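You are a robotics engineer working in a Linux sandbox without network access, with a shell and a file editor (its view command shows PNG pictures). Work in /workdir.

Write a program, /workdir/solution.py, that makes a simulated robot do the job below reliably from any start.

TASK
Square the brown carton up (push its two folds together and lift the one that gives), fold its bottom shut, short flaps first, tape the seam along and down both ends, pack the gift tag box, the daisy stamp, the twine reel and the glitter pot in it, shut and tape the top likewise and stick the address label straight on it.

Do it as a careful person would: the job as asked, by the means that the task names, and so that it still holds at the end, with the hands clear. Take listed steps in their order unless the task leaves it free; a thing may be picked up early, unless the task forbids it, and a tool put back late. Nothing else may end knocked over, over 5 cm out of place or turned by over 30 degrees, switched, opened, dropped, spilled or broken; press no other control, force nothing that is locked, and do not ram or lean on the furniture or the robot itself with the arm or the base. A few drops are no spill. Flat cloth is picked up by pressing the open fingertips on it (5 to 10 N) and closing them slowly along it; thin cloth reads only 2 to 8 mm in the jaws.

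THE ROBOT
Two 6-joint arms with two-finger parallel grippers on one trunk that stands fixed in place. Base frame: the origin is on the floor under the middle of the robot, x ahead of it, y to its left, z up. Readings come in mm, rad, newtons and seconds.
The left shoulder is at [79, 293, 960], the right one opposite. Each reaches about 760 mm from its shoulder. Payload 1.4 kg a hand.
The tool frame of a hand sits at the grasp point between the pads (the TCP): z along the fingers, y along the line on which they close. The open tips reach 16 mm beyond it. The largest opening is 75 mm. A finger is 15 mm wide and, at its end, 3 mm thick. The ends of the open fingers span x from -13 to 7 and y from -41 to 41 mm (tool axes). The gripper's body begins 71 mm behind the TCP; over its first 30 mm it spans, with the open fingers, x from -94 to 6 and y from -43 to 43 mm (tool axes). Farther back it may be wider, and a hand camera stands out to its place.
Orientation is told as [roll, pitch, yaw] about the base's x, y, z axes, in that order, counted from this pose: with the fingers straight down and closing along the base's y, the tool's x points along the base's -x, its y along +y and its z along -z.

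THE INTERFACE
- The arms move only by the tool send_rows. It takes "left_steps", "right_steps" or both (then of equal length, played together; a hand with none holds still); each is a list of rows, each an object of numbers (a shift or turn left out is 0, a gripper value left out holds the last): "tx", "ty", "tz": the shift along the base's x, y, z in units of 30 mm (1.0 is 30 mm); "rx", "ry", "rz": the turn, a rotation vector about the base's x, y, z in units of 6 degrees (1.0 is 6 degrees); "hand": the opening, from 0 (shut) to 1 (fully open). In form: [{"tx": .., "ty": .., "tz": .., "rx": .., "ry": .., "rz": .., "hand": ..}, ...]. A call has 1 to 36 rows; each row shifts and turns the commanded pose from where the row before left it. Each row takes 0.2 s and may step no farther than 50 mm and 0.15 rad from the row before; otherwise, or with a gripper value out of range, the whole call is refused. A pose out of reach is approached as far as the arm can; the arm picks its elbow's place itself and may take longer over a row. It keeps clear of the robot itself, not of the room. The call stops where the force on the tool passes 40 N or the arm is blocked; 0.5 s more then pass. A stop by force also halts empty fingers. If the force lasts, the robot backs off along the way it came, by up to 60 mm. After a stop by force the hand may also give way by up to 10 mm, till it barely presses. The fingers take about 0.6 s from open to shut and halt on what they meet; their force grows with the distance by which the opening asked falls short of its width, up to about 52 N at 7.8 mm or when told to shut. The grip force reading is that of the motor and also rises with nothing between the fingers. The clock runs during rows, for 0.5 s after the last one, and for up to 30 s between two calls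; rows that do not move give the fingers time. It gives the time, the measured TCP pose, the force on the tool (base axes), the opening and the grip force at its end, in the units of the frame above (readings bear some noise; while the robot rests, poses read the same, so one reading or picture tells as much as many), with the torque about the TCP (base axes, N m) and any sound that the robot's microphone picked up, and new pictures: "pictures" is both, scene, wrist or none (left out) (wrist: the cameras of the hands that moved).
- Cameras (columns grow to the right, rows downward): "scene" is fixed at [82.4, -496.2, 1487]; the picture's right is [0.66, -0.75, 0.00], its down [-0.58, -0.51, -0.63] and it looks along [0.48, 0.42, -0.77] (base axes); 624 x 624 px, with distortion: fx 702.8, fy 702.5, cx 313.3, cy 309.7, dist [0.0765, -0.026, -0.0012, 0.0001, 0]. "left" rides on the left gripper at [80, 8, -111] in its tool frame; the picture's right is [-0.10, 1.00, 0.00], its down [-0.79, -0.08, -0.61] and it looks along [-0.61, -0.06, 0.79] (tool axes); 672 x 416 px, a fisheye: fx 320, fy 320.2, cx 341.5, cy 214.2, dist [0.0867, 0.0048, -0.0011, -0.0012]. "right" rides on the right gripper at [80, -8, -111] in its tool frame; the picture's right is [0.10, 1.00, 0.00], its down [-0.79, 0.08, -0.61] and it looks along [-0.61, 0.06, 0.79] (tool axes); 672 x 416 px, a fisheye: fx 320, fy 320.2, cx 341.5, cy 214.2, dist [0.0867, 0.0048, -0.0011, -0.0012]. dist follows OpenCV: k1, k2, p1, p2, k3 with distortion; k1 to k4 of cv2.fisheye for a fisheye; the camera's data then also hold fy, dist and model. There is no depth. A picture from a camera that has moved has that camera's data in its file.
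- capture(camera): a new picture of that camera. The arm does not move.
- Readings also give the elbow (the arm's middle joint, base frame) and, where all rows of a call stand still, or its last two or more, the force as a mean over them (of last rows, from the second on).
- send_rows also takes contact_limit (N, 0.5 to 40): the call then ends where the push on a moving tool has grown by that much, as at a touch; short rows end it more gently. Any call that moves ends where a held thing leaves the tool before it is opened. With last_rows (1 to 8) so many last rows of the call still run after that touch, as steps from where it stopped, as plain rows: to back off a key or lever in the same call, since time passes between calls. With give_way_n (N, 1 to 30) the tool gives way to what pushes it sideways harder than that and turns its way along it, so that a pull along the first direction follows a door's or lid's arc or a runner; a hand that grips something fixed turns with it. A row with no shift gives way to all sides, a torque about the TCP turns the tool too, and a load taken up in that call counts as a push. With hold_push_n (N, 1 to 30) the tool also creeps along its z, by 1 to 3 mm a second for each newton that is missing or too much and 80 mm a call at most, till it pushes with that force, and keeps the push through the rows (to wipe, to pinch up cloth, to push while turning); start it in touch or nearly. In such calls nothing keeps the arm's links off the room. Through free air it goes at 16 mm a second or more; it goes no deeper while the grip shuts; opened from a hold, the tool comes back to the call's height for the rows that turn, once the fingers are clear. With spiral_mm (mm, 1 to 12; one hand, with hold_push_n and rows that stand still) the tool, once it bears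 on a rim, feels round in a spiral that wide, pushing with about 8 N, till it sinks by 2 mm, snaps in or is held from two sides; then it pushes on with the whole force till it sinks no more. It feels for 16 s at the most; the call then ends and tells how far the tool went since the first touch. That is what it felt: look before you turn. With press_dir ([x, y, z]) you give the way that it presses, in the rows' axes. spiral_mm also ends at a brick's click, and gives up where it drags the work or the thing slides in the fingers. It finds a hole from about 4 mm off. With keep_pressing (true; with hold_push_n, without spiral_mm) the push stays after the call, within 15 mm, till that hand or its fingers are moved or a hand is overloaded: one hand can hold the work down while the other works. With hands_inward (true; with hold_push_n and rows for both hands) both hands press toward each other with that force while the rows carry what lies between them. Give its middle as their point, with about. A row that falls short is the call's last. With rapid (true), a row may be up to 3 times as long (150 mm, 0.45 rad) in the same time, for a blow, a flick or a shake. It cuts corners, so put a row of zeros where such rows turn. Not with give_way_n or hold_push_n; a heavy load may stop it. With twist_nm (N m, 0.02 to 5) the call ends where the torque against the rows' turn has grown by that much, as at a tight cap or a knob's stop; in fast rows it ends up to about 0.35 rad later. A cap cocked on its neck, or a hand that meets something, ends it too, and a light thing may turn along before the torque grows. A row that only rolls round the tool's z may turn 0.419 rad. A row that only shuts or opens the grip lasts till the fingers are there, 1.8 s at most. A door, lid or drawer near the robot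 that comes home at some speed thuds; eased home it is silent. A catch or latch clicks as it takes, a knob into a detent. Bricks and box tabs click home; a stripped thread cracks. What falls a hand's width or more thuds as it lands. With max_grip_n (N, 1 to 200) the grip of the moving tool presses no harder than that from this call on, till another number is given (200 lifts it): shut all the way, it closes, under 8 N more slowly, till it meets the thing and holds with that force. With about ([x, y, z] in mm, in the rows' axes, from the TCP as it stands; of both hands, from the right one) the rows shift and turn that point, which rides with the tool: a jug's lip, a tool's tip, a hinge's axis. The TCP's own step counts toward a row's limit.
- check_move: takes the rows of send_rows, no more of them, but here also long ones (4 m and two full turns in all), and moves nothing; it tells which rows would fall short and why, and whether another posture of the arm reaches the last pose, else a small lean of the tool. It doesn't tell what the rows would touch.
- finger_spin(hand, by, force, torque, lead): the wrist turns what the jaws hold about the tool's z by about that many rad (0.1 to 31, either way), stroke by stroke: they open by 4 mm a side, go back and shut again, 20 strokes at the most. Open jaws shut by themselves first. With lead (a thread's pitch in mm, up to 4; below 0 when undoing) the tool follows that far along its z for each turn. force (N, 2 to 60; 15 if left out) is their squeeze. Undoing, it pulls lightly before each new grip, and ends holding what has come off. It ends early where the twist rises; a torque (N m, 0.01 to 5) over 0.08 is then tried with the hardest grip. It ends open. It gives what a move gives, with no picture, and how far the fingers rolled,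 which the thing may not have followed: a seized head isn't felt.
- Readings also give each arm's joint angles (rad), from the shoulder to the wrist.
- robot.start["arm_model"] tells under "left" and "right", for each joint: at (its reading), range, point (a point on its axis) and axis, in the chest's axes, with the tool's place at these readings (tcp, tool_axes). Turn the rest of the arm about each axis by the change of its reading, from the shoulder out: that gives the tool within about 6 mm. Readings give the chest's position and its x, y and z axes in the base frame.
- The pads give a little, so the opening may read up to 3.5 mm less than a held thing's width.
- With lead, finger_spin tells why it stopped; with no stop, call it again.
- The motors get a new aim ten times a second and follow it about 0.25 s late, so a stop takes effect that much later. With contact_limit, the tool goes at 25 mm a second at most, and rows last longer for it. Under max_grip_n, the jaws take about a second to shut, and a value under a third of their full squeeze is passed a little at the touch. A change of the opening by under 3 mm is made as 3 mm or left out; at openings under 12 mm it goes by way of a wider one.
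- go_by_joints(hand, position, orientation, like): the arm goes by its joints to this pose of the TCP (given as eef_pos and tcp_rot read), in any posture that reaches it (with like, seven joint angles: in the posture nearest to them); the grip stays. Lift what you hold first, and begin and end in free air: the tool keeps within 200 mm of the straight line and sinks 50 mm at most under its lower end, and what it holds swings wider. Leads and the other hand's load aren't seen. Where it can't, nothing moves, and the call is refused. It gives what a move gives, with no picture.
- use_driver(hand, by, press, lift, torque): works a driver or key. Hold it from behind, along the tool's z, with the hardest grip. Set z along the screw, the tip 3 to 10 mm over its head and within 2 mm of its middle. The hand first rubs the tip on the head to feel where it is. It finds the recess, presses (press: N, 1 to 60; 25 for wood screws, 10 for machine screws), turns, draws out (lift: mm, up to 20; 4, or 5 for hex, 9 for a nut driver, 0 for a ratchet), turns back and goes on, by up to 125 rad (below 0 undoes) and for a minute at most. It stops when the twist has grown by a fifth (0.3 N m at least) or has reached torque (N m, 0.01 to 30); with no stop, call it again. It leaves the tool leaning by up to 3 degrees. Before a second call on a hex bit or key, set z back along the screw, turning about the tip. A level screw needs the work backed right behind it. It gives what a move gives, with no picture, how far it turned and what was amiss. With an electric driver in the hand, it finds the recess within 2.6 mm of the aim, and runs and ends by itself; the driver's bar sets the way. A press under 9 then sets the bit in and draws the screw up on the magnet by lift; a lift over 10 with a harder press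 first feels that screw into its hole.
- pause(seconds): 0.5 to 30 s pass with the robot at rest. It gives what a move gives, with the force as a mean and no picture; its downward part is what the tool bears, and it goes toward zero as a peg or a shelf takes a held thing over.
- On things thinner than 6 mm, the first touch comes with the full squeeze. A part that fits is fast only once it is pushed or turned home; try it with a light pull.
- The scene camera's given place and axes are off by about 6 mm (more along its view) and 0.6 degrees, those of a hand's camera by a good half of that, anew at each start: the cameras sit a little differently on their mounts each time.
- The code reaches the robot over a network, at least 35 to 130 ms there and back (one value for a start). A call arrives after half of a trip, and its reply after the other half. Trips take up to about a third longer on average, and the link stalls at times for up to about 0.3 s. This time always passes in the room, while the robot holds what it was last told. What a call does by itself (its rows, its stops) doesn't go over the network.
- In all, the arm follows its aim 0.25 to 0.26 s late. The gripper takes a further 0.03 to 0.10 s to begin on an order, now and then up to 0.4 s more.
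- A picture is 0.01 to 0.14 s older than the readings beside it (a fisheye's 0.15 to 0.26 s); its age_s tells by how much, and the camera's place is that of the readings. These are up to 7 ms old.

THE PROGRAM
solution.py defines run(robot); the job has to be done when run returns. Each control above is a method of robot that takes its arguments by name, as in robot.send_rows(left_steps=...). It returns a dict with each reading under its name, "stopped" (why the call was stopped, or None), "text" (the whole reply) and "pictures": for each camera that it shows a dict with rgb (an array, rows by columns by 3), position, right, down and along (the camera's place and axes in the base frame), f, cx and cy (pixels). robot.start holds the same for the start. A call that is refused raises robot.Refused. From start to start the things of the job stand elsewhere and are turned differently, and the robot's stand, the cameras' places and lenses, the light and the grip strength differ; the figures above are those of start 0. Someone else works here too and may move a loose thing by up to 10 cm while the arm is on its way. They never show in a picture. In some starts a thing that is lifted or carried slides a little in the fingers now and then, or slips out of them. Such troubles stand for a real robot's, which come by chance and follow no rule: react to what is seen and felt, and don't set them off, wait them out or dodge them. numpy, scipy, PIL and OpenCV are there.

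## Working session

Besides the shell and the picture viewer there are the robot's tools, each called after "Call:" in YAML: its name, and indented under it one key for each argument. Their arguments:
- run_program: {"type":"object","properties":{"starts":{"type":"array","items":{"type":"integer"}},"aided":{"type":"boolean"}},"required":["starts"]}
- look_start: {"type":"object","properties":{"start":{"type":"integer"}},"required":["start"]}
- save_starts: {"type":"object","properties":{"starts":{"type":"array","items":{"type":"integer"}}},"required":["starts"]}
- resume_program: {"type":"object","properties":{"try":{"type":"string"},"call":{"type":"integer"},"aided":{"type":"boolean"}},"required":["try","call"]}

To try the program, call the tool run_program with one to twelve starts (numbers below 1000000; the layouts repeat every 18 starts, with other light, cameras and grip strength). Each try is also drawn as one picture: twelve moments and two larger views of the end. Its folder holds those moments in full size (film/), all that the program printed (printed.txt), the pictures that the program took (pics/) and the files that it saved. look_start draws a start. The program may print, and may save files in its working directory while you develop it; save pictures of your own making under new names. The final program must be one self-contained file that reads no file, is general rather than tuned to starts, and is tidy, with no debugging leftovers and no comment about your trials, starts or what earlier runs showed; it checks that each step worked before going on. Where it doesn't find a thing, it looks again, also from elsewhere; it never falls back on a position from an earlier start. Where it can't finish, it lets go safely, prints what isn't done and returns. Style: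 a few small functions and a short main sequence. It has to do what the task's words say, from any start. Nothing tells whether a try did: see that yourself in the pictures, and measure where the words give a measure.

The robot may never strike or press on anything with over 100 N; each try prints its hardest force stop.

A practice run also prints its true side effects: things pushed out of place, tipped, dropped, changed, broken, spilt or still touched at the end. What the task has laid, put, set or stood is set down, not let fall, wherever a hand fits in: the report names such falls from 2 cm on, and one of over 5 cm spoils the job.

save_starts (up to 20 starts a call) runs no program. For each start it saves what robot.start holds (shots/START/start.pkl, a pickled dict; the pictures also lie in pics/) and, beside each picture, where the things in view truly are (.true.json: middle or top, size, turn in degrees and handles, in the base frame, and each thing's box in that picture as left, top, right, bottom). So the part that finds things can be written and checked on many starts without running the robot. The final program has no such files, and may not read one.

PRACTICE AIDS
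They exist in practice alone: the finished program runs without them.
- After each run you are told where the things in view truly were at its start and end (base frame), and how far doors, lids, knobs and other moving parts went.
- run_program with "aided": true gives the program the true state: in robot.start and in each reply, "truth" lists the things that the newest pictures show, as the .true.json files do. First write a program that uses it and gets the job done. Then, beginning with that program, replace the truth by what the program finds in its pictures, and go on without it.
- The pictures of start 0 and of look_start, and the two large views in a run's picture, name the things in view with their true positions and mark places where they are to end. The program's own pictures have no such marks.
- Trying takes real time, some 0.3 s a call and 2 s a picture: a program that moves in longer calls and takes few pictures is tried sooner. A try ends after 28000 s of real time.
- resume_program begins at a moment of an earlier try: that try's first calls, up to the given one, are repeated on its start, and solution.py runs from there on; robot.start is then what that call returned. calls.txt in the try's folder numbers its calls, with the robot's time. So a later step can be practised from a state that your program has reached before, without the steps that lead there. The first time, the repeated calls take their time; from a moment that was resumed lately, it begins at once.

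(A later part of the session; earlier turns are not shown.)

```bash
cd /workdir; cat src/f_c_fold.py
```

```text
# ---------------------------------------------------------------- working the carton

def drag_flat(rig, goal):
    """Presses a hand on each half of the flat carton and draws it to a place."""
    fronts, plans, others = slide(underside(rig.carton), goal, (0, 0, 0.25, 0.5, 0.75, 1)), {}, []
    for arm in rig.arms:
        points = vec(*[[(x, -75 - arm.sign * y, z) for z in (50, 7, 7, 7, 7, 7)] for x, y in ((0, 105), (-40, 105), (-40, 65))])
        paths = (fronts @ touch(points[:, None], Z, STEEP[:, None])[0]).reshape(-1, 6, 4, 4)
        plans[arm] = rig.choose(arm, paths, others, 0, 2 * weakness(arm, paths[:, 1], 10) + np.repeat((0, 1, 3), len(STEEP)))
        others = [(T, half + 15) for T, half in arm_blocks(arm, plans[arm], 0)]
    rig.grip({arm: 0 for arm in rig.arms})
    approach(rig, plans)
    rig.move({arm: plan[1] for arm, plan in plans.items()}, speed=10)
    pulls = {arm: 2 * unit((plan[-1] - plan[1])[:3, 3] + 0.1 * Z) for arm, plan in plans.items()}
    rig.work({arm: [(T, share * pulls[arm] - 7 * Z) for T, share in zip(plan[1:], (0, 1, 1, 1, 1))] for arm, plan in plans.items()}, most=4)
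    rig.go({arm: [(arm.now(), -7 * Z), arm.now(), pose(45 * Z) @ arm.now()] for arm in rig.arms}, speed=15)
    rig.carton.T = lying(goal, rig.carton.shear).T
    rig.rest(*rig.arms)


def plan_opening(rig, angles):
    """The ways of a hand at each fold as the carton opens by these angles, and the places of the wall that stays on the mat."""
    (left, right), front = rig.arms, underside(rig.carton)
    widest = np.maximum.accumulate(angles)
    late, ups = np.interp(widest, (55, 97), (0, 1)), np.interp(widest[3:], (35, 62), (0, 26))
    fronts = front @ pose(-60 * late[:, None] * Y)
    folds = (fronts @ pose((0, -105, BOARD), turn(X, -angles)) @ pose(-153.5 * Y))[:, :3, 3]
    # Where the fold juts out over the table's edge, the fingers push it with their roots: so the wrist gives less.
    deep = 50 * (apply(inv(rig.mat), folds[0])[0] < TABLE_EDGE - 20)
    right.point = TIP - deep * Z
    tips = folds - np.r_[16, 14, np.full(11, 8), 20, 35][:, None] * front[:3, 1] + np.r_[45, np.interp(angles[1:], (2, 60), (-6, -10))][:, None] * Z
    leans, yaws, more, overs = vec(*itertools.product(range(-20, 61, 5), range(-30, 31, 10), (0, 15), (10, 18))).T[..., None]
    paths = tip_at(tips, front[:3, :3] @ turn(Y, -leans - more * late) @ turn(X, -overs) @ facing(-Z, Y) @ turn(Z, yaws)) @ pose(deep * (1 - late)[:, None] * Z)
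    costs = (np.abs(leans) + np.abs(yaws) + more + 2 * overs)[:, 0] / 5 + 2 * weakness(right, paths[:, 4], 25, front[:3, 1])
    plans = {right: rig.choose(right, paths, [], 0, costs)}
    stops = vec([0, 122, 55], [0, 117, 4], [0, 110, 0], *[[0, 106 - up / slope, up] for up, slope in zip(ups, np.tan(np.radians(widest[3:])))])
    leans, unders, yaws = vec(*itertools.product(range(5, 51, 5), range(15, 41, 5), range(-40, 41, 10))).T[..., None]
    axes = turn(X, -18 * late) @ turn(Y, -leans) @ turn(X, -unders) @ facing(-Z, -X) @ turn(Z, yaws)
    paths = tip_at((fronts @ pose(stops))[:, :3, 3], front[:3, :3] @ axes)
    # The fingertip's low corner should lead, and meet the fold at the height of its crease.
    leads, heights = 15 * axes[:, 0, 1, 0] * np.sign(axes[:, 0, 2, 0]), 6 * np.abs(axes[:, 0, 2, 1])
    costs = np.abs(leans - 15)[:, 0] / 5 + 4 * np.abs(heights - 3.2) + 2 * np.abs(leads - 3.5) + 2 * weakness(left, paths[:, 4], 22, front[:3, 1])
    merit, mark, path = best(left, paths, rig.fixtures(*lying(fronts, angles - 90).blocks()), 0, costs)
    plans[left] = rig.adopt(left, merit, min(mark, np.interp(merit - mark, (70, 90), (-1.4, 0.2)) if mark > 0 else mark - 1.4), path)
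    return plans, fronts


def open_up(rig):
    """Pushes the two folds of the flat carton together and raises the one that gives."""
    flat = rig.carton.shear < -80
    angles = np.maximum(vec(2, 2, 2, 3, 5, 12, 24, 35, 48, 62, 78, 97, 70, 45, 25), 0 if flat else rig.carton.shear + 90)
    (left, right), (plans, fronts) = rig.arms, plan_opening(rig, angles)
    inward = fronts[0, :3, 1]
    most = min(arm.strength(arm.joints(plans[arm][4])[0], inward) + 4 * (arm is left) for arm in rig.arms)
    note("strength", *[arm.strength(arm.joints(plans[arm][4])[0], inward).round() for arm in rig.arms], *[(fronts[0, :3, :3].T @ plans[arm][4][:3, :3])[1, k] for arm, k in ((left, 0), (right, 2))])
    rig.adopt(right, 0, (most - 21) / 4, None)
    pushes = np.minimum(vec(0, 0, 4, 14, 25, 25, 21, 12, 6, 3, 2, 2, 0, 0, 0), most if flat else 8)[:, None]
    presses = np.r_[0, 0, np.full(6, 7), np.zeros(7)][:, None]
    forces = {right: pushes * (fronts[0, :3, :3] @ turn(X, -angles / 3) @ Y), left: -(0.9 * pushes + 1) * inward - presses * Z}

    def advance(steps, speed):
        rig.go({arm: list(zip(plans[arm][steps], forces[arm][steps])) for arm in rig.arms}, speed)
        brief(rig, "open", left.force, right.force, "%.1f" % np.linalg.norm(apply(left.now(), TIP) - apply(right.now(), right.point)))
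        return np.linalg.norm(apply(left.now(), TIP) - apply(right.now(), right.point))

    rig.grip({left: 0, right: 0})
    approach(rig, plans, None)
    rig.move({arm: plans[arm][1] for arm in rig.arms}, speed=15, within=1.5)
    rig.go({left: [(plans[left][2], -7 * Z)]}, speed=5)
    note("left tip", left.lag()[0])
    plans[left][2:, 2, 3] -= np.clip(left.lag()[0][2], -4, 4)
    advance([2, 3], 4)
    for _ in range(4):
        opened = advance([4] * 15, 4) - advance([5] * 8 + [6], 4) > 4 or not flat
        if opened:
            break
    for steps, speed in (([7, 8], 4), ([9, 10, 11], 6), ([12, 13, 14], 15)) if opened else (([4, 3, 2, 1], 6),):
        advance(steps, speed)
    rig.move({arm: pose(40 * Z - 25 * arm.sign * inward) @ arm.goal for arm in rig.arms})
    right.unload()
    rig.expect(opened, "the carton's folds did not give")
    rig.carton = lying(fronts[-1], OPENED)


def stand_up(rig, goal):
    """Takes the lying carton by its upper flap, draws its far lower edge to the goal while raising it, and rolls it upright over that edge."""
    carton = rig.carton
    edge = pose((inv(carton.T) @ carton.flap("long", -1, end=-1) @ pose(FLAP * Z * (carton.folds["long", -1, -1] < 45)))[:3, 3])
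    tilts, lifts = vec(0, 0, 0, 12, 25, 38, 50, 61, 72, 72, 81, 90, 90, 90), vec(0, 0, 0, 0, 0, 3, 7, 10, 12, 6, 3, 0, 0, 0)
    start = carton.T @ edge @ pose(R=turn(Y, 90))
    end = goal @ pose(R=turn(Z, 180 * (goal[:3, 1] @ start[:3, 1] < 0))) @ edge
    stages = carton.moved(pose(lifts[:, None] * Z) @ slide(start, end, np.minimum(tilts / 72, 1)) @ pose(R=turn(Y, tilts - 90)) @ inv(edge))
    paths, costs = [], []
    for first, last, along, yaw, roll in itertools.product((-15, -25, -35, -45), (-4, 4, 12), (-60, -40, -20, 0), range(-50, 51, 10), (0, 180)):
        flaps = stages.flap("long", 1, np.interp(tilts, (0, 72, 90), (first, -6, last)))
        flaps[:3] = pose(vec([-45, 0, 8], [-10, 0, -0.5 * abs(first)], [0, 0, 0]) @ start[:3, :3].T) @ flaps[:3]
        flaps[-1] = flaps[-1] @ pose((0, 0, 55))
        heights = 35 + max(-first - 25, 0) * (tilts > 0)
        paths.append(flaps @ pose(along * X + heights[:, None] * Z, turn(Y, yaw) @ turn(X, 180) @ turn(Z, roll)))
        costs.append(abs(first) / 5 + (last + abs(along) / 2 + abs(yaw) / 2) / 12)
    blocks, openings = rig.fixtures(*stages.blocks(but=[("long", 1, 1)])), np.r_[0.8, 0.8, np.zeros(10), 0.6, 0.6]
    arm, plan = rig.either({arm: best(arm, np.array(paths), blocks, openings, np.array(costs)) for arm in rig.arms})
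    rig.rest(rig.other(arm))
    pinch(rig, {arm: plan}, 0.8, 3)
    rig.or_else, carton.T = [carton.moved()], goal
    rig.go({arm: plan[3:9]}, speed=12)
    brief(rig, "raised", arm.lag()[0])
    rig.go({arm: [(T, -press * Z) for T, press in zip(plan[9:-1], (0, 1, 3, 4))]}, speed=10)
    brief(rig, "stood", arm.lag()[0])
    release(rig, {arm: plan[-1]}, 0.6)


def pinches(rig, arm, stages, kind, side, things=()):
    """A plan to take an upright flap from above, to keep hold of it through the carton's stages, and to let go."""
    paths, costs = [], []
    middle = 0 if kind == "short" else side * arm.sign * 55
    bends = (0, -7, -14) if np.any(np.greater(stages.shear, 20)) else (0,)
    for bend, height, along, yaw, roll in itertools.product(bends, (52, 62), (-30, -15, 0, 15, 30), range(-60, 61, 10), (0, 180)):
        grips = stages.flap(kind, side, bend * np.clip(stages.shear / 40, 0, 1)) @ pose((middle + along, 0, height), turn(Y, yaw) @ turn(X, 180) @ turn(Z, roll))
        grips[[0, -1]] = lifted(grips[[0, -1]])
        paths.append(grips)
        costs.append((abs(along) + abs(yaw) / 2 - 2 * bend + height) / 12)
    openings = np.r_[0.5, 0.5, np.zeros(len(grips) - 4), 0.5, 0.5]
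    return best(arm, np.array(paths), rig.fixtures(*stages.blocks(but=[(kind, side, 1)]), *things), openings, np.array(costs))


def pinch(rig, plans, opening=0.5, steps=2):
    """Takes hold of flaps as the first poses of each hand's plan tell."""
    rig.grip({arm: opening for arm in plans})
    approach(rig, plans)
    rig.go({arm: plan[1:steps] for arm, plan in plans.items()}, speed=10)
    rig.grip({arm: 0 for arm in plans}, rows=5)
    note("pinched", [arm.width for arm in plans])
    rig.expect(all(1 < arm.width < 8 for arm in plans), "the fingers missed the flap")
    for arm in plans:
        arm.taken_at = arm.goal


def release(rig, goals, opening=0.5):
    """Ends all pushing, opens the hands and takes them to these poses."""
    rig.go({arm: [arm.goal] for arm in goals})
    for arm in goals:
        arm.unload()
    rig.grip({arm: opening for arm in goals})
    rig.move(goals, speed=15, within=6)


def square(rig, spot, past=57):
    """Takes both short flaps, bends the carton so far past square that it stays square, and sets it on the spot."""
    carton, over = rig.carton, -past * np.sign(rig.carton.shear)
    shears = np.r_[[carton.shear] * 2, np.linspace(carton.shear, over, 7), over / 2, 0, 0, 0]
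    places = slide(carton.T @ pose(R=turn(Z, carton.shear / 2)), spot, np.r_[0, 0, 0, 0.4, 0.8, np.ones(8)]) @ pose(R=turn(Z, -shears / 2))
    places[:, 2, 3] += np.r_[0, 0, np.full(9, 10), -3, -3]
    plans, others = {}, []
    for arm in rig.arms:
        plans[arm] = rig.adopt(arm, *pinches(rig, arm, carton.moved(places, shears), "short", -arm.sign, others))
        others = [(T, half + 15) for T, half in arm_blocks(arm, plans[arm], 0.5)]
    pinch(rig, plans)
    rig.go({arm: plan[2:9] for arm, plan in plans.items()}, speed=12)
    rig.go({arm: plan[9:-1] for arm, plan in plans.items()}, speed=12)
    carton.T, carton.shear = spot, 0.0
    release(rig, {arm: plan[-1] for arm, plan in plans.items()})


def hold(rig, arms, flaps, spot):
    """The one of these hands that does it best pinches one of these flaps. Returns it, and its way to draw the carton to the spot."""
    stages = rig.carton.moved(slide(rig.carton.T, spot, (0, 0, 0.25, 0.5, 0.75, 1, 1)))
    arm, plan = rig.either({arm: max([pinches(rig, arm, stages, *flap) for flap in flaps], key=lambda plan: plan[0]) for arm in arms})
    rig.rest(rig.other(arm))
    pinch(rig, {arm: plan})
    return arm, plan


def shift(rig, spot):
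    """Draws the carton to a spot by its upright flaps, in two goes if it has to turn far. While no flap is folded, it takes both hands to keep it square."""
    for goal in slide(rig.carton.T, spot, [1] if within(rig.carton.T, spot, 999, 60) else [0.3, 1]):
        if within(rig.carton.T, goal, 12, 4):
            continue
        if rig.carton.is_tube():
            square(rig, goal, 0)
        else:
            arm, plan = hold(rig, rig.arms, [flap for flap in PANELS if rig.carton.folds[(*flap, 1)] < 20], goal)
            rig.go({arm: plan[2:-1]}, speed=12)
            rig.work({arm: [(plan[-2], np.zeros(3))]}, most=2)
            rig.carton.T = goal
            release(rig, {arm: plan[-1]})
        locate(rig)


def sweep(rig, arm, kind, side, angles, things, radius=58):
    """The best way for shut fingers to come to a flap, to sweep it through these angles and to draw back."""
    frames, options = rig.carton.flap(kind, side, angles), []
    stages = rig.carton.moved()
    stages.folds[kind, side, 1] = angles + 2
    for along in (0, -20, 20) if kind == "short" else (0,):
        points = (frames @ pose(vec([along, 20, radius + 15], *[[along, 2, radius]] * (len(angles) - 2), [along, 22, radius])))[:, :3, 3]
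        poses, slopes = touch(points, frames[:, :3, 1], DOWNWARD[:, None])
        rises = -DOWNWARD[..., 2] @ frames[:, :3, 2].T
        poses[..., :3, 3] += (np.maximum(-slopes, 0) * (FLAP - radius) / np.maximum(rises, 0.3))[..., None] * frames[:, :3, 1]
        costs = abs(along) / 100 + 12 * np.maximum(np.interp(angles, (40, 80), (0.25, 0.1)) - slopes, 0)
        options.append(smoothest(arm, poses, rig.fixtures(*stages.blocks(), *things), 0, costs))
        if options[-1][1] > 2:
            break
    return rig.adopt(arm, *max(options, key=lambda option: option[0]))


def bend(rig, kind, side):
    """Pinches a flap, bends it part of the way down and lets its crease set."""
    carton, first = rig.carton, rig.carton.folds[kind, side, 1]
    angles, folded = vec(first, first, 20, 40, 56, 32, 32), carton.moved()
    folded.folds[kind, side, 1] = angles
    places = list(itertools.product(range(-60, 61, 30) if kind == "long" else range(-40, 41, 20), range(-50, 51, 10), [61]))
    places += [(end * along, end * yaw, height) for end, along, yaw, height in itertools.product((1, -1), (92, 100), range(0, 101, 5), (50, 61, 68)) if kind == "long"]
    grips = np.array([pose((along, 0, height), turn(Y, yaw) @ turn(X, 180) @ turn(Z, roll)) for along, yaw, height in places for roll in (0, 180)])
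    paths = carton.flap(kind, side, angles) @ grips[:, None] @ pose(-np.r_[38, np.zeros(5), 38][:, None] * Z)
    blocks = rig.fixtures(*folded.blocks(but=[(kind, side, 1)]))
    costs = np.abs(grips[:, 0, 3]) / 10 * (kind == "short") + np.abs(grips[:, 2, 3] - 61) / 4 + (np.abs(grips[:, 0, 3]) > 95)
    arm, plan = rig.either({arm: best(arm, paths, blocks, np.r_[0.45, 0.45, 0, 0, 0, 0.35, 0.35], costs) for arm in rig.arms})
    rig.rest(rig.other(arm))
    pinch(rig, {arm: plan}, 0.45)
    arm.point = apply(inv(plan[1]) @ carton.flap(kind, side), (0, 0, 0))
    rig.worked_on({(kind, side): 32})
    rig.go({arm: [(T, -6 * Z) for T in plan[1:5]]}, speed=12)
    rig.wait(6)
    snap(rig, "bent")
    rig.go({arm: [(plan[5], -4 * Z)]}, speed=12)
    release(rig, {arm: plan[-1]}, 0.35)


def fold_down(rig, side):
    """Sweeps a short flap down and lets its crease set, while the other hand holds the carton."""
    carton, arm, other = rig.carton, rig.arms[side < 0], rig.arms[side > 0]
    _, holding = hold(rig, [other], [("short", -side)] if carton.folds["short", -side, 1] < 20 else [("long", 1), ("long", -1)], carton.T)
    first = carton.folds["short", side, 1]
    angles = np.r_[first, np.linspace(first, 150, int(10 - first // 15)), 112, 90]
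    plan = sweep(rig, arm, "short", side, angles, arm_blocks(other))
    rig.grip({arm: 0})
    rig.travel(arm, plan[0], within=2)
    pushes = -carton.flap("short", side, angles)[:, :3, 1] * np.interp(angles - first, (0, 15 + first, 90), (0, 3.5, 4.5))[:, None]
    backing = 2 * carton.wall("short", side)[:3, 1] * (first < 20) - pushes * (1, 1, 0) - 13 * Z
    rig.worked_on({("short", side): 88})
    rig.work({arm: list(zip(plan, pushes))[1:-2], other: [(other.goal, push) for push in backing[1:-2]]}, within=7, helper=other)
    rig.wait(5)
    snap(rig, "folded")
    rig.go({arm: plan[-2:], other: [other.goal] * 2}, speed=12)
    rig.rest(arm)
    release(rig, {other: holding[-1]})


def press_long(rig):
    """Presses both long flaps down together, a hand on each, so that the carton stays where it is, and lets their creases set."""
    carton, paths = rig.carton, {}
    firsts = [carton.folds["long", -arm.sign, 1] for arm in rig.arms]
    rig.grip({arm: 0 for arm in rig.arms})
    for arm, first in zip(rig.arms, firsts):
        angles = np.r_[first - 4, np.linspace(first - 2, 90, int(8 - min(firsts) // 12)), 70, 52]
        plan = sweep(rig, arm, "long", -arm.sign, angles, [block(carton.T, (0, -400, TOP + 15), (400 * arm.sign, 400, 600))])
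        approach(rig, {arm: plan})
        pushes = np.r_[np.interp(angles[:-2] - first, (0, 11 + first / 2, 93 - first), (0, 4.5, 10)), 0, 0]
        paths[arm] = list(zip(plan, -carton.flap("long", -arm.sign, angles)[:, :3, 1] * pushes[:, None]))
    rig.worked_on({("long", 1): 52, ("long", -1): 52})
    rig.work({arm: path[1:-2] for arm, path in paths.items()}, within=7, most=4)
    rig.wait(8)
    snap(rig, "pressed")
    rig.go({arm: path[-2:] for arm, path in paths.items()}, speed=12)
    rig.rest(*rig.arms)


def press_top(rig, arm, places, press, things):
    """Presses shut fingertips on the taped top, at one of the places (x, y, cost) where they are clear of these things."""
    points = places[:, None, None] * (1, 1, 0) + (TOP + vec(35, 0))[:, None] * Z
    paths = touch(apply(rig.carton.T, points), Z, STEEP[:, None])[0].reshape(-1, 2, 4, 4)
    plan = rig.choose(arm, paths, things + rig.carton.blocks(), 0, np.repeat(places[:, 2], len(STEEP)) + weakness(arm, paths[:, -1], press))
    rig.grip({arm: 0})
    rig.travel(arm, plan[0], within=2)
    rig.go({arm: [plan[1], (plan[1], -press * Z)]}, speed=10)


def lift_off(rig, arm):
    rig.go({arm: [arm.goal, pose(45 * Z) @ arm.goal]}, speed=15)
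    rig.rest(arm)


def on_bottom(spot):
    return flat_pose(*spot[:2, 3], heading(spot), TABLE + TOP)


def tip_over(rig, spot):
    """Takes the carton between two fingertips and tips it on to its right side. The right hand lets it down and slips out."""
    (left, right), carton = rig.arms, rig.carton
    tilts = vec(0, 0, 0, 0, 10, 20, 30, 40, 50, 60, 70, 76, 82, 87, 90, 90)
    levels = slide(carton.T, spot, np.minimum(tilts / 60, 1))
    frames = levels @ pose(R=turn(Y, -tilts))
    frames[:, 2, 3] = TABLE + (HALF[2] + FLAP) * np.cos(np.radians(tilts)) + HALF[0] * np.sin(np.radians(tilts))
    stages, normals = carton.moved(frames), frames[:, :3, 0]
    outs, squeezes = HALF[0] + np.r_[30, 6, np.zeros(13), 30], np.r_[0, 0, 0, np.full(8, 3.5), 4, 4, 4, 4, 0]
    points = frames[:, :3, 3] + 18 * frames[:, :3, 2]
    tips = points - (outs + 3)[:, None] * normals
    tips[-5:] = (frames[-5:] @ pose((-HALF[0], 0, TOP)))[:, :3, 3] + vec(32, 30, 12, -15, -40)[:, None] * spot[:3, 0]
    tips[-5:, 2] = TABLE + vec(24, 7, 6, 6, 15)
    paths, costs = [], []
    for first, least, yaw, side in itertools.product((10, 20, 30), (8, 13, 18), range(-50, 51, 10), (1, -1)):
        dips = np.interp(tilts, (20, 60, 70, 76, 82), (first, least, least, 22, 32))
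        paths.append(tip_at(tips, levels[:, :3, :3] @ turn(Z, yaw) @ turn(Y, dips) @ facing(X, side * Y)))
        costs.append(abs(yaw) / 15 + first / 20 + least / 2)
    plans = {right: rig.choose(right, np.array(paths), carton.moved(np.concatenate([frames[:9], pose(999 * Z) @ frames[9:]])).blocks(), 0, np.array(costs))}
    poses, slopes = touch(points + outs[:, None] * normals, normals, DOWNWARD[:, None])
    plans[left] = rig.adopt(left, *smoothest(left, poses, rig.fixtures(*stages.blocks()), 0, 10 * np.maximum(0.2 - slopes, 0), 3))
    rig.grip({left: 0, right: 0})
    approach(rig, plans)
    rig.move({arm: plan[1] for arm, plan in plans.items()}, speed=12, within=2)
    forces = {left: -squeezes[:, None] * normals, right: (squeezes * np.interp(tilts, (70, 82), (1, 0)))[:, None] * normals}
    for _ in range(2):
        rig.go({arm: [(plan[3], forces[arm][3])] for arm, plan in plans.items()}, speed=10)
        play = (left.lag()[0] - right.lag()[0]) @ normals[0]
        note("play", play)
        plans[left][2:-1, :3, 3] -= np.clip(play, 0, 8) * normals[2:-1]
    paths = {arm: list(zip(plan, forces[arm])) for arm, plan in plans.items()}
    rig.carton = Carton(frames[-1] @ pose(R=turn(X, 180)), carton.shear, {(kind, side, -end): angle for (kind, side, end), angle in carton.folds.items()})
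    rig.or_else = [carton, rig.carton.moved(on_bottom(spot))]
    rig.work({arm: path[3:11] for arm, path in paths.items()}, within=9, most=4, across=True)
    for k in range(11, len(tilts)):
        rig.go({arm: [path[k]] for arm, path in paths.items()}, speed=10)
        brief(rig, tilts[k], *[arm.lag()[0] for arm in rig.arms])
    rig.rest(right, left)
```

```bash
cd /workdir; cat src/y_job.py src/z_run.py
```

```text
# ---------------------------------------------------------------- the job

def spots(rig, ideal, heading_at, height, outline=box(-78, 78, -108, 108), footing=vec([-70, 0], [0, -102], [0, 102]), count=14, rightmost=-150):
    """Free places for the carton with its footing on the table, unlike each other, those nearest to an ideal place and heading first."""
    places = apply(rig.mat, [(x, y, 0) for x in range(-190, 101, 10) for y in range(rightmost, 201, 10)])
    turns = vec(0, -12, 12, -24, 24)
    poses = pose(places[:, None], turn(Z, vec(*map(heading_at, places))[:, None] + turns)).reshape(-1, 4, 4)
    rim = np.concatenate([np.linspace(a, b, 6, endpoint=False) for a, b in zip(outline, np.roll(outline, 1, 0))])
    rim, feet = (points @ np.swapaxes(poses[:, :3, :2], 1, 2) + poses[:, None, :3, 3] + 15 * Z for points in (rim, footing))
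    free = (apply(inv(rig.mat), feet)[..., 0].min(1) > TABLE_EDGE + 15) & (distances(rim, rig.fixtures(but=["table"])).min(1) > 25)
    costs = (np.linalg.norm(places[:, :2] - ideal, axis=1)[:, None] / 40 + np.abs(turns) / 12).ravel()
    chosen = []
    for T in poses[free][np.argsort(costs[free])]:
        if len(chosen) < count and not any(within(T, other, 35, 10) for other in chosen):
            chosen.append(T)
    return [pose(height * Z) @ T for T in chosen]


def near_arm(rig):
    return min(rig.arms, key=lambda arm: np.linalg.norm(arm.base - apply(rig.mat, -150 * X)))


def squaring_spots(rig):
    return spots(rig, (400, -80), lambda place: np.mean([arm.bearing(place) for arm in rig.arms]) + 20, HALF[2] + FLAP)


def standing_spots(rig):
    return [T @ pose(R=turn(Z, -rig.carton.shear / 3)) for T in squaring_spots(rig)]


def survey(rig):
    """Finds the things of the job, with the arms out of the way."""
    mat = rig.mat
    rig.places = {"table": mat, "room": mat, "trunk": np.eye(4), "leaflet": mat @ pose(160 * X, turn(Y, 42)),
                  "gun": mat @ pose((0, -320, 29)), "feeder": mat @ pose((70, 310, 75)), "tray": mat @ pose((-105, 320, 0))}
    rig.rest(*rig.arms)
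    rig.places["leaflet"] = find_leaflet(rig.look(), mat)
    for name in ("gun", "feeder", "tray", *GOODS):
        rig.places.setdefault(name, rig.places["tray"] @ pose(4 * Z, turn(Z, 90)))
        seek(rig, name)
    rig.places["label"] = rig.places["feeder"]
    rig.carton = lying(mat @ pose((-55, 60, 0)), FLAT)


def seek(rig, name):
    """Finds a thing with the scene camera, or else with a hand's camera from above."""
    if not find(rig, name):
        poses = pose(rig.places[name][:3, 3], DOWNWARD) @ pose((30, 0, -160))
        arm, plan = rig.either({arm: best(arm, poses[:, None], rig.around(arm), 1, 20 * DOWNWARD[:, 2, 2]) for arm in rig.arms})
        rig.travel(arm, plan[0])
        rig.expect(find(rig, name, arm), f"the {name} was not found")
        rig.rest(arm)


def lay_out(rig):
    """Draws the flat carton to a place where the hands can open it, unless it lies in one."""
    def trial(rig, front):
        rig.carton = lying(front, FLAT)
        open_up(rig)
        stand_up(rig, standing_spots(rig)[0])

    others = [T @ pose(75 * Y) for T in spots(rig, (410, -210), lambda _: heading(rig.mat) / 3, 0, box(-127, 127, -180, 180), vec([-30, -35], [-60, 180]))]
    for _ in range(3):
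        front = underside(rig.carton)
        goal = rehearsed(rig, [front] + others, trial, 0.1)
        if within(front, goal, 12, 4):
            break
        drag_flat(rig, goal)
        locate(rig)
        others = [goal]


def erect(rig):
    locate(rig, shears=UNSQUARED)
    if not rig.carton.stands() and rig.carton.shear < -62:
        if rig.carton.shear < -80:
            lay_out(rig)
        open_up(rig)
        locate(rig, shears=UNSQUARED)
        rig.expect(rig.carton.shear > -62, "the carton did not open")


def stand(rig):
    erect(rig)
    if not rig.carton.stands():
        stand_up(rig, rehearsed(rig, standing_spots(rig), stand_up))
        locate(rig, shears=UNSQUARED[1:])
        rig.expect(rig.carton.stands(), "the carton fell back")


def fold_both_shorts(rig):
    """Folds the short flaps that are still up, the far hand's first."""
    for side in (near_arm(rig).sign, -near_arm(rig).sign):
        if rig.carton.folds["short", side, 1] < 20 and not rig.packed:
            bend(rig, "short", side)
            locate(rig)
        if rig.carton.folds["short", side, 1] < 76:
            fold_down(rig, side)
            locate(rig)
            rig.expect(rig.carton.folds["short", side, 1] >= 76, "a short flap sprang back")


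def square_up(rig):
    locate(rig, shears=[rig.carton.shear + more for more in (0, -12, 12)])
    if abs(rig.carton.shear) > 5:
        square(rig, rehearsed(rig, squaring_spots(rig), square))
        locate(rig, shears=range(-24, 17, 8))
        rig.expect(abs(rig.carton.shear) < 5, "the carton did not stay square")


def fold_shorts(rig):
    def trial(rig, spot):
        shift(rig, spot)
        fold_both_shorts(rig)

    locate(rig)
    if abs(rig.carton.shear) > 8 and rig.carton.is_tube():
        square_up(rig)
    arm = near_arm(rig)
    options = spots(rig, (400, -80 * arm.sign), lambda place: arm.bearing(place) - 20 * arm.sign, rig.carton.T[2, 3] - TABLE)
    shift(rig, rehearsed(rig, [rig.carton.T] * within(rig.carton.T, options[0], 80, 30) + options, trial, 0.4))
    fold_both_shorts(rig)


def ready_gun(rig):
    """Moves the lying gun till the hand can take it for work."""
    for _ in range(3):
        if plan_work_grip(rig, rig.places["gun"])[1] < 0:
            swing_gun(rig, *gun_berths(rig))


def fold_both_longs(rig):
    for side in (-1, 1):
        if rig.carton.folds["long", side, 1] < 22 and not (rig.packed or NEW[0]):
            bend(rig, "long", side)
            locate(rig)
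    press_long(rig)


def run_tape(rig):
    lift_gun(rig)
    tape(rig)
    put_back(rig, rig.right)
    rig.rest(rig.right)


def fold_longs(rig):
    def trial(rig, spot):
        shift(rig, spot)
        ready_gun(rig)
        fold_both_longs(rig)
        run_tape(rig)
        if rig.packed:
            lay_label(rig)

    locate(rig)
    if min(rig.carton.folds["long", side, 1] for side in (1, -1)) < 20:
        shift(rig, rehearsed(rig, spots(rig, (455, -120), lambda place: rig.right.bearing(place) + 27, rig.carton.T[2, 3] - TABLE, count=24, rightmost=-30), trial, 0.8))
    ready_gun(rig)
    fold_both_longs(rig)
    locate(rig)
    rig.expect(min(rig.carton.folds["long", side, 1] for side in (1, -1)) > 40, "a long flap sprang back")


def tape_end(rig):
    ready_gun(rig)
    locate(rig)
    run_tape(rig)
    locate(rig)
    rig.expect(rig.robot is None or tape_shown(rig.look(), rig.carton) > 0.4, "the tape does not cover the seam")


def turn_over(rig):
    def trial(rig, spot):
        tip_over(rig, spot)
        stand_up(rig, on_bottom(spot))

    locate(rig)
    if rig.carton.folds["long", 1, 1] > 45:
        rig.turning_spot = rehearsed(rig, spots(rig, (470, -90), lambda place: rig.right.bearing(place) + 42, 78, box(-60, 135, -108, 108), vec([-55, 0], [0, -102], [0, 102])), trial, 0.5)
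        tip_over(rig, rig.turning_spot)
        locate(rig)
    if not rig.carton.stands():
        stand_up(rig, on_bottom(rig.turning_spot))
        locate(rig)
    rig.expect(rig.carton.stands() and rig.carton.folds["long", 1, 1] < 45, "the carton did not turn over")


def pack_goods(rig):
    def trial(rig, spot):
        shift(rig, spot)
        for name in [name for name in GOODS if name not in rig.packed]:
            pack(rig, near_arm(rig), name)

    arm = near_arm(rig)
    locate(rig)
    if not rig.packed:
        shift(rig, rehearsed(rig, spots(rig, (425, -215 * arm.sign), arm.bearing, TOP), trial, 0.8))
    for name in [name for name in GOODS if name not in rig.packed]:
        locate(rig)
        find(rig, name)
        pack(rig, arm, name)


def return_gun(rig):
    seek(rig, "gun")
    home, offsets = rig.homes["gun"], vec(*itertools.product((0, -15, -28, 15), (0, -15, 15), (0, -10, -18, 10)))
    for _ in range(3):
        if not within(rig.places["gun"], home, 40, 24):
            swing_gun(rig, home @ flat_pose(*offsets.T, 0), np.abs(offsets).sum(1) / 5)
    rig.expect(within(rig.places["gun"], home, 40, 24), "the tape gun is not back in its place")


def stick_label(rig):
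    locate(rig)
    seek(rig, "feeder")
    lay_label(rig)
    locate(rig)
    rig.places["label"] = rig.carton.T @ LABEL_PLACE
    rig.expect(find(rig, "label", reach=60), "the label is not on the carton")
    note("label at", apply(inv(rig.carton.T), rig.places["label"][:3, 3]), heading(inv(rig.carton.T) @ rig.places["label"]))
    smooth_down(rig, rig.places.pop("label"))
    snap(rig, "labelled")


STEPS = [("measure the cameras and arms", calibrate), ("find the things", survey), ("open the carton", erect), ("stand it up", stand),
         ("square it", square_up), ("fold the bottom's short flaps", fold_shorts),
         ("fold the bottom's long flaps", fold_longs), ("tape the bottom", tape_end), ("turn the carton over", turn_over),
         ("pack the goods", pack_goods), ("fold the top's short flaps", fold_shorts), ("fold the top's long flaps", fold_longs),
         ("tape the top", tape_end), ("stick the label on", stick_label), ("put the tape gun back", return_gun)]


def withdraw(rig):
    """Sets down what the hands hold, lets go and takes the arms out of the way."""
    for arm in rig.arms:
        try:
            arm.accept()
            if arm.load and arm.width > 10:
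                put_back(rig, arm)
            elif arm.load:
                rig.places[arm.load] = pose((arm.goal - arm.taken_at)[:3, 3] * (1, 1, 0)) @ arm.taken_at @ inv(arm.grip)
            arm.unload()
            rig.grip({arm: min(arm.width / 75 + 0.3, 1)}, max_grip_n=200)
            if rig.places:
                rig.follow({arm: [lifted(arm.goal)]}, speed=15)
                arm.accept()
                rig.rest(arm)
        except Exception as trouble:
            print(f"The {arm.side} arm could not withdraw: {trouble}.")


def persist(rig, step, tries=5):
    """Does a step, and begins it anew if something goes wrong. Tells whether it was done."""
    for _ in range(tries):
        try:
            step(rig)
            return True
        except Exception as trouble:
            print(f"Trouble: {trouble}.")
            troubled(rig, trouble)
            withdraw(rig)
    return False


def run(robot):
    rig = Rig(robot)
    for k, (_, step) in enumerate(STEPS):
        if not persist(rig, step):
            print("Not done:", ", ".join(words for words, _ in STEPS[k:]) + ".")
            if rig.homes and step is not return_gun:
                persist(rig, return_gun, 1)
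            return
    print("The carton is packed, taped and labelled.")
```

```bash
cd /workdir; cat src/g_gun.py src/i_label.py src/h_pack.py
```

```text
# ---------------------------------------------------------------- the tape gun

ROLLER, ROLL = vec(142, -48, 0), vec(37, 12, 0)
GUN = vec(*[[x, -16, 0, 19] for x in range(-140, -20, 25)], *[[37 + 28 * np.cos(a), 12 + 28 * np.sin(a), 0, 32] for a in np.arange(7) * 0.9],
          [100, 0, 0, 27], [120, -30, 14, 14], [120, -30, -14, 14], [142, -48, 14, 13], [142, -48, -14, 13])


def gun_grip(at, lean, slant=0):
    """The hand's pose on the handle, in the gun's frame: leaning toward the roll, with the camera behind."""
    return pose((at, -16, -6 + lean / 5.5), turn(Z, slant) @ facing(turn(Y, -lean) @ -Z, -X))


WORK_GRIP = gun_grip(-42, 0) @ pose(R=turn(Z, 180))


def gun_on_seam(y, z, degrees):
    """The gun's pose in the carton's frame, with its roller at y, z and its nose pointing at an angle from the seam."""
    nose = turn(X, degrees) @ Y
    R = np.column_stack([nose, np.cross(nose, X), -X])
    return pose(vec(0, y, z) - R @ ROLLER, R)


def hold_gun(arm, grip):
    """Tells the arm that it holds the gun by this grip."""
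    arm.load, arm.grip, arm.taken_at = "gun", grip, arm.goal
    arm.held = np.column_stack([apply(inv(grip), GUN[:, :3]), GUN[:, 3]])
    arm.weight, arm.weight_at, arm.point = 4.0, apply(inv(grip), (25, 0, 0)), apply(inv(grip), ROLLER)


def gun_room(rig, guns):
    """How far the gun in these poses stays from other things, and its weight from the table's edge."""
    bodies = (guns[..., None, :, :] @ pose(GUN[:, :3]))[..., :3, 3]
    gaps = distances(bodies, rig.fixtures(*rig.carton.blocks(), but=("table", "gun"))) - GUN[:, 3]
    return np.minimum(gaps.min(-1), (inv(rig.mat) @ guns[..., None, :, :] @ pose(vec(0, 50)[:, None] * X))[..., 0, 3].min(-1) - TABLE_EDGE - 18)


def down_to_work_grip(rig, places):
    grips = above(rig.right, places @ WORK_GRIP, 0, 12)
    return np.stack([above(rig.right, grips, 60), grips], -3)


def gun_berths(rig):
    """Places for the lying gun from which the hand can take it for work, and what each costs."""
    grid = itertools.product(range(-245, 101, 15), range(-420, -59, 20), range(-132, 133, 12))
    places = rig.mat @ flat_pose(*vec(*grid).T, 29) @ pose(-WORK_GRIP[:3, 3] * (1, 1, 0))
    places = places[rig.right.margin(places @ WORK_GRIP) > -0.5]
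    places = places[gun_room(rig, places) > 12]
    ways = down_to_work_grip(rig, places)
    marks = rate(rig.right, ways, rig.fixtures(*rig.carton.blocks(), but=["gun"]), 0.8)
    inward = (inv(rig.mat) @ places[:, None] @ pose(GUN[:, :3]))[..., 1, 3].max(1) + MAT[1] + 30
    costs = np.array([gap(rig.places["gun"], place) @ (0.04, 0.04) for place in places]) + np.maximum(inward, 0) / 10 - np.minimum(marks, 4)
    costs += 60 * np.linalg.norm(ways[:, 1, :2, 2], axis=1)
    order = np.argsort(costs + 999 * (marks < 1.5))[:min(80, (marks >= 1.5).sum())]
    if not len(order):
        raise Trouble("there is no place from which the tape gun can be taken")
    return places[order], costs[order] - costs[order[0]]


def take_gun(rig, way_to):
    """Takes the gun by its handle, on a way that depends on its place. Returns that way.
    A handle that is met aslant is held lightly at first, so that the gun can swing into line."""
    arm = rig.right
    way = reach_for(rig, arm, "gun", way_to, 0.8)
    grip = inv(rig.places["gun"]) @ way[1]
    askew = np.cross(grip[:3, 1], Y * np.sign(grip[1, 1]))
    slant = np.degrees(np.arcsin(abs(askew[2])))
    rig.move({arm: way[1]}, speed=15, within=1.5)
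    rig.grip({arm: 0}, rows=7, max_grip_n=6 if slant > 5 else 200)
    note("gun width", arm.width, slant)
    rig.expect(19 < arm.width < 26 + slant, "the fingers missed the tape gun's handle")
    rig.homes.setdefault("gun", rig.places.pop("gun"))
    hold_gun(arm, pose(grip[:3, 3], Rotation.from_rotvec(np.arcsin(askew)).as_matrix() @ grip[:3, :3]))
    return way


def swing_gun(rig, places, costs):
    """Takes the lying gun with the camera behind it, and slides it to the best of these places, or else to one on the way there."""
    arm, shares = rig.right, vec(0, 0, 0, 0.33, 0.67, 1, 1, 1)
    options = vec(*itertools.product((-70, -95, -120), (0, 15, 30, 45), [0]), *itertools.product((-138, -149), (45, 55), (0, -18, -36)))
    grips = np.array([gun_grip(at, lean, slant * (shares == 0)) @ pose(-(10 + lean) * vec(1, 0, 0, 0, 0, 0, 0, 0.7)[:, None] * Z) for at, lean, slant in options])
    places = np.concatenate([places, rig.mat @ flat_pose(-190, vec(-250, -310, -250, -310), vec(-30, -30, -10, -10), 29)])
    costs = np.r_[costs, np.full(4, 40)]

    def way_to(start):
        guns = np.array([slide(start, place, shares) for place in places])
        paths = pose(vec(45, 0, 8, 8, 8, 8, 0, 40)[:, None] * Z) @ guns[:, None] @ grips
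        tight = 5 * np.maximum(8 - gun_room(rig, guns[:, 3:6]).min(1), 0)
        return rig.choose(arm, paths.reshape(-1, 8, 4, 4), rig.carton.blocks(), 0.8, ((costs + tight)[:, None] - options @ (0.1, 0, 0.2)).ravel(), ["gun"])

    way = take_gun(rig, way_to)
    rig.go({arm: way[2:4]}, speed=10)
    rig.go({arm: way[4:-1]}, speed=10, max_grip_n=200)
    rig.move({arm: way[-2]}, speed=6, within=8)
    set_free(rig, arm, 0.8, way[-1])
    rig.rest(arm)
    seek(rig, "gun")


def plan_work_grip(rig, place):
    return best(rig.right, down_to_work_grip(rig, place[None]), rig.fixtures(*rig.carton.blocks(), but=["gun"]), 0.8)


def lift_gun(rig):
    take_gun(rig, lambda place: rig.adopt(rig.right, *plan_work_grip(rig, place)))
    rig.move({rig.right: above(rig.right, rig.right.goal, 30)}, speed=10)


def back_wall(rig):
    """Sets the left hand's open fingertips against the left end."""
    arm, carton = rig.left, rig.carton
    leans, yaws, sides = vec(*itertools.product(range(10, 96, 5), (0, -8, 8), (1, -1))).T
    axes = carton.T[:3, :3] @ turn(X, -leans) @ turn(Y, yaws) @ turn(Z, 90 - 90 * sides) @ facing(-Z, Y)
    paths = touch(apply(carton.T, [(0, HALF[1] + out, TOP - 22) for out in (25, 1)]), carton.T[:3, 1], axes[:, None])[0]
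    plan = rig.choose(arm, paths, carton.blocks() + arm_blocks(rig.right), 1, np.abs(leans - 80) / 4 + np.abs(yaws) / 2)
    rig.grip({arm: 1})
    approach(rig, {arm: plan}, 3)
    rig.move({arm: plan[1]}, speed=10, within=2)


def hold_seam(rig):
    """Closes both long flaps with the left hand's fingers, drawing them together toward the seam."""
    arm, carton = rig.left, rig.carton
    lean, y = vec(*itertools.product(range(10, 61, 5), (50, 75))).T
    axes = carton.T[:3, :3] @ turn(X, -lean) @ facing(-Z, Y)
    paths = touch(apply(carton.T, y[:, None, None] * Y + (TOP + vec(72, 35, 15, 0))[:, None] * Z), Z, axes[:, None])[0]
    shut = carton.moved()
    shut.folds.update({(kind, side, 1): 90 for kind, side in PANELS})
    plan = rig.choose(arm, paths, shut.blocks() + arm_blocks(rig.right), 1, weakness(arm, paths[:, -1], 14) + y / 25)
    rig.travel(arm, plan[0], within=2)
    for T, press, opening in zip([*plan[1:], plan[-1]], (2, 5, 7, 11), (1, 0.7, 0.4, 0.3)):
        arm.opening = opening
        rig.work({arm: [(T, -press * Z)]}, most=3)
    carton.folds, rig.unsure = shut.folds, [("long", 1), ("long", -1)]


def steady(rig, stops, press):
    """Presses the left hand's fingertips on the taped top, clear of the gun's further way."""
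    guns = rig.carton.T @ np.array([gun_on_seam(*stop[:3]) for stop in stops[::2]])
    things = [part for T in guns for part in blocks_of("gun", T) + arm_blocks(rig.right, T @ rig.right.grip, 0.3)]
    press_top(rig, rig.left, vec(*[(x, y, x / 9) for x in (0, 20, 40, 60) for y in (-60, -30, 0, 30, 60)]), press, things)


def roll(rig, stops, backing=0.0, press=0.0, speed=6, most=3):
    """Takes the roller through stops (y, z, the nose's angle, push along y, push along z). The left hand may back the carton and press on it."""
    (left, right), carton = rig.arms, rig.carton
    pushes = vec(*[(0, *stop[3:]) for stop in stops]) @ carton.T[:3, :3].T
    paths = {right: list(zip(rig.choose(right, carton.T @ np.array([[gun_on_seam(*stop[:3]) for stop in stops]]) @ right.grip, [], 0.3), pushes))}
    if backing:
        paths[left] = [(left.goal, -backing * push * (1, 1, 0) - press * Z) for push in pushes]
    rig.work(paths, speed, within=4, most=most, helper=left)
    gunlog(rig)


def tape(rig):
    """Runs the gun up the right end, along the seam and down the left end, and cuts the tape there."""
    (left, right), carton = rig.arms, rig.carton
    end, top, low = HALF[1] + 12, TOP + 11, TOP - 48
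    rig.travel(right, carton.T @ gun_on_seam(-end - 45, low, 268) @ right.grip, speed=25)
    new = rig.packed or NEW[0]
    (hold_seam if new else back_wall)(rig)
    rig.move({right: carton.T @ gun_on_seam(-end - 10, low, 268) @ right.grip}, speed=10, within=2)
    roll(rig, [(-end, low, 268, 0, 0), (-end, low, 268, 6.5, 0), (-end, TOP - 16, 264, 6.5, 0), (-end, TOP - 14, 264, 0, 0)], *((0.6, 14) if new else (1,)))
    snap(rig, "wall")
    if not new:
        rig.move({left: pose(25 * carton.T[:3, 1]) @ left.goal}, speed=15)
    glance(rig)
    if not new:
        hold_seam(rig)
    roll(rig, [(-end - 2, TOP + 5, 260, 0, 0), (-end + 8, top + 3, 258, 0, 0), (-99, top + 1, 256, 1, -1), (-91, top, 255, 1, -4), (-89, top, 255, 0.5, -11)], most=5)
    snap(rig, "corner")
    lift_off(rig, left)
    roll(rig, [(y, top, 243 - y / 8, 0.5, -11) for y in (-55, -10, 35, 80)], speed=10)
    snap(rig, "along")
    glance(rig)
    stops = [(80, top, 233, 0, -11), (96, top, 230, 0.5, -9), (104, top, 229, 0.5, -2), (end + 3, top - 3, 228, 0.5, 0), (end + 4, TOP - 14, 226, 0, -0.5),
             (end, TOP - 16, 225, -6, 0), (end, low, 224, -6, -0.5), (end, low, 240, -5, 0), (end, low, 255, -3, 0), (end + 30, low + 10, 255, 0, 0)]
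    steady(rig, stops, 25)
    roll(rig, stops[1:5])
    roll(rig, stops[5:7], 0.5, 25)
    snap(rig, "down")
    rig.sounds = ""
    roll(rig, stops[7:9], 0.5, 25)
    note("sounds", rig.sounds)
    roll(rig, stops[9:], 0.5, 25)
    snap(rig, "cut")
    rig.unsure = []
    lift_off(rig, left)


# ---------------------------------------------------------------- the label

LABEL, PINCHED = vec(57, 38), 13
LABEL_PLACE = pose((31, 0, TOP), turn(Z, -90))


def label_ways(frames, tips, dips):
    """Paths of the fingertips through points of a label's frames, jaws above and below it, and what each costs."""
    options = vec(*itertools.product(dips, (0, -15, 15), (1, -1)))
    axes = np.array([turn(Y, dip) @ turn(Z, yaw) @ facing(X, side * Y) for dip, yaw, side in options])
    return frames @ tip_at(tips, axes[:, None]), options[:, 0] / 6 + np.abs(options[:, 1]) / 8


def plan_label(rig):
    """The left hand's way to peel the label off its feeder, and its way to lay it on the far half of the top, far end first."""
    arm, end = rig.left, (PINCHED - LABEL[0]) * X
    things = rig.fixtures(*rig.carton.blocks(), but=["label"])
    arc = LABEL[0] * X + turn(Y, vec(50, 50, 35, 20, 10, 3, 3)) @ (end - (LABEL[0] - 2) * X) + vec([0, 0, 20], *[[0, 0, 0]] * 5, [-45, 0, 12])
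    takes = label_ways(rig.places["feeder"], end + vec([-35, 0, 0], [0, 0, 0], [-5, 0, 35], [-15, 0, 90]), range(10, 56, 5))
    lays = label_ways(rig.carton.T @ LABEL_PLACE, arc, range(25, 66, 5))
    pairs = [[best(arm, paths[k::6], things, opening, costs[k::6]) for (paths, costs), opening in ((takes, 0.35), (lays, 0.1))] for k in range(6)]
    return [rig.adopt(arm, *plan) for plan in max(pairs, key=lambda pair: pair[0][0] + pair[1][0])]


def lay_label(rig):
    left = rig.left
    rig.grip({left: 0.35})
    for _ in range(3):
        place = rig.places["label"] = rig.places["feeder"]
        take, lay = plan_label(rig)
        rig.travel(left, take[0], within=1.5)
        if not find(rig, "feeder") or within(place, rig.places["feeder"], 5, 4):
            break
    snap(rig, "label", left)
    rig.move({left: take[1]}, speed=8, within=1.5)
    rig.grip({left: 0}, rows=6)
    note("label width", left.width)
    del rig.places["label"]
    rig.go({left: take[2:]}, speed=6)
    left.held = vec([0, 0, 50, 40], [0, 0, 90, 45])
    rig.travel(left, lay[0], speed=25, within=2)
    left.unload()
    snap(rig, "over")
    rig.go({left: lay[1:-1]}, speed=6)
    press_top(rig, rig.right, vec([LABEL_PLACE[0, 3], -10, 0]), 8, arm_blocks(left))
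    rig.grip({left: 0.12})
    rig.move({left: lay[-1]}, speed=5)
    for arm in rig.arms:
        lift_off(rig, arm)


def smooth_down(rig, place):
    """Presses the fingertips on the label all over, place by place."""
    spots = vec(*[(x * (1 if y else -1), y, 0) for y in (-26, 0, 26) for x in np.linspace(48, -48, 7)])
    paths = touch(apply(place, spots), Z, STEEP[:, None])[0]
    arm, plan = rig.either({arm: best(arm, paths, rig.around(arm), 0, 8 * STEEP[:, 2, 2]) for arm in rig.arms})
    rig.grip({arm: 0})
    rig.travel(arm, pose(12 * Z) @ plan[0], within=2)
    rig.go({arm: [goal for T in plan for goal in (pose(9 * Z) @ T, pose(9 * Z) @ T, T, *[(T, -9 * Z)] * 3, T, pose(9 * Z) @ T)]}, speed=20)
    lift_off(rig, arm)


# ---------------------------------------------------------------- the goods

# Name: width, height, whether it is round, and its place on the carton's floor.
GOODS = {"gift tag box": (45, 28, False, (41, 26)), "daisy stamp": (36, 25, False, (-17, 34)),
         "twine reel": (44, 34, True, (-16, -35)), "glitter pot": (40, 34, True, (40, -37))}
PAD, FLOOR = vec(-3, 0, 7), -45.5


def item_grip(name, lean):
    """The hand's pose on a thing, in the thing's frame, leaning so that the camera rises."""
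    R = turn(Y, lean) @ DOWN
    return pose((GOODS[name][1] - 8) * Z - R @ PAD, R)


def wide_open(name):
    return (GOODS[name][0] + 24) / 75


def plan_stowing(rig, arm, name):
    """How to lean the hand on a thing, and its way down into the carton, which is hardly longer than the hand."""
    carton, (width, _, _, (x, y)) = rig.carton, GOODS[name]
    options = vec(*itertools.product(range(5, 31, 5), (90, -90), (-10, -5, 0, 5, 10), range(-12, 21, 4), (3, 7)))
    lean, side, yaw, tilt, drop = options.T[..., None]
    shares, heights = vec(0, 0.4, 1, 1, 1), vec(160, 110, 70, 35, 0) + drop + width / 2 * np.abs(np.sin(np.radians(tilt)))
    places = pose(vec(0, y, FLOOR) + x * shares[:, None] * X + heights[..., None] * Z, turn(Y, -tilt * shares - 8 * (1 - shares)) @ turn(Z, side + yaw))
    paths = carton.T @ places @ item_grip(name, lean)
    inside = [part for other, T in rig.packed.items() for part in blocks_of(other, carton.T @ T)]
    marks = rate(arm, paths, rig.fixtures(*carton.blocks(), *inside), (width + 4) / 75, touching=False)
    at_once = np.isin(lean[:, 0], [each for each in range(5, 31, 5) if plan_pick(rig, arm, name, rig.places[name], each)[1] > 1])
    k = np.argmax(np.where(marks > 0, marks - drop[:, 0] / 12 + at_once, marks - 9))
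    note("stow", name, options[k])
    return lean[k, 0], rig.adopt(arm, 0, marks[k] + 1, paths[k])


def grips_on(name, place, lean):
    """All ways down to a grip on a thing that stands in this place."""
    grips = place @ pose(R=turn(Z, np.arange(0, 360, 15 if GOODS[name][2] else 180))) @ item_grip(name, np.reshape(lean, (-1, 1)))
    return pose(vec(50, 0)[:, None] * Z) @ grips.reshape(-1, 1, 4, 4)


def plan_pick(rig, arm, name, place, lean):
    return best(arm, grips_on(name, place, lean), rig.fixtures(*rig.carton.blocks(), but=[name]), wide_open(name))


def pick(rig, arm, name, lean):
    way = reach_for(rig, arm, name, lambda place: rig.adopt(arm, *plan_pick(rig, arm, name, place, lean)), wide_open(name))
    rig.move({arm: way[1]}, speed=12, within=1.5)
    rig.grip({arm: 0}, rows=7, max_grip_n=20)
    note("width", name, arm.width)
    rig.expect(abs(arm.width + 1 - GOODS[name][0]) < 4, f"the fingers missed the {name}")
    arm.load, arm.grip, arm.taken_at, arm.held = name, inv(rig.places.pop(name)) @ way[1], way[1], vec([*PAD[:2], 14, 30])
    rig.move({arm: way[0]}, speed=12)


def carry(rig, arm, way):
    """Takes the thing in a hand to the start of a way, and down it."""
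    rig.travel(arm, way[0], speed=30, within=2)
    for T in way[1:]:
        rig.move({arm: T}, speed=10, within=2)
    rig.expect(abs(arm.width + 1 - GOODS[arm.load][0]) < 4, f"the {arm.load} has slipped")


def pass_on(rig, arm, name, lean):
    """The hand that gets at a thing best sets it down on the mat where this one can take it with this lean."""
    leans, room = vec(-30, -15, 0, 15, 30, 45), rig.fixtures(*rig.carton.blocks(), but=[name])
    firsts = {each: vec(*[plan_pick(rig, each, name, rig.places[name], slant)[1] for slant in leans]) for each in rig.arms}
    giver = max(rig.arms, key=lambda each: firsts[each].max())
    spots = np.array([rig.mat @ flat_pose(x, y, yaw, 0) for x in range(-165, 61, 25) for y in range(-185, 191, 25) for yaw in range(0, 360, 30)])
    spots = spots[(distances(spots[:, :3, 3] + 15 * Z, rig.fixtures(*rig.carton.blocks(), but=[name, "table"])) > 55)
                  & (np.linalg.norm(spots[:, :3, 3] - giver.base, axis=1) < 680)]
    takes = rate(arm, np.array([grips_on(name, spot, lean)[0] for spot in spots]), room, wide_open(name))
    takes = takes.reshape(-1, 2, 6).max(1).repeat(2, 0).ravel()
    lays = pose(vec(50, 2)[:, None] * Z) @ (spots @ item_grip(name, leans[:, None]))[:, :, None]
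    marks = np.minimum(np.minimum(rate(giver, lays.reshape(-1, 2, 4, 4), room, wide_open(name)).reshape(len(leans), -1), takes), firsts[giver][:, None] - np.abs(leans)[:, None] / 100)
    i, j = np.unravel_index(marks.argmax(), marks.shape)
    way = rig.adopt(giver, 0, marks[i, j], lays[i, j])
    rig.rest(rig.other(giver))
    pick(rig, giver, name, leans[i])
    carry(rig, giver, way)
    set_free(rig, giver, wide_open(name), way[0])


def pack(rig, arm, name):
    lean, way = plan_stowing(rig, arm, name)
    if plan_pick(rig, arm, name, rig.places[name], lean)[1] < 0.5:
        pass_on(rig, arm, name, lean)
    rig.rest(rig.other(arm))
    pick(rig, arm, name, lean)
    carry(rig, arm, way)
    snap(rig, "down")
    arm.unload()
    rig.grip({arm: (GOODS[name][0] + 7) / 75}, max_grip_n=200)
    rig.packed[name] = pose((*GOODS[name][3], FLOOR), turn(Z, 90))
    rig.go({arm: way[-2::-1]}, speed=12)
```

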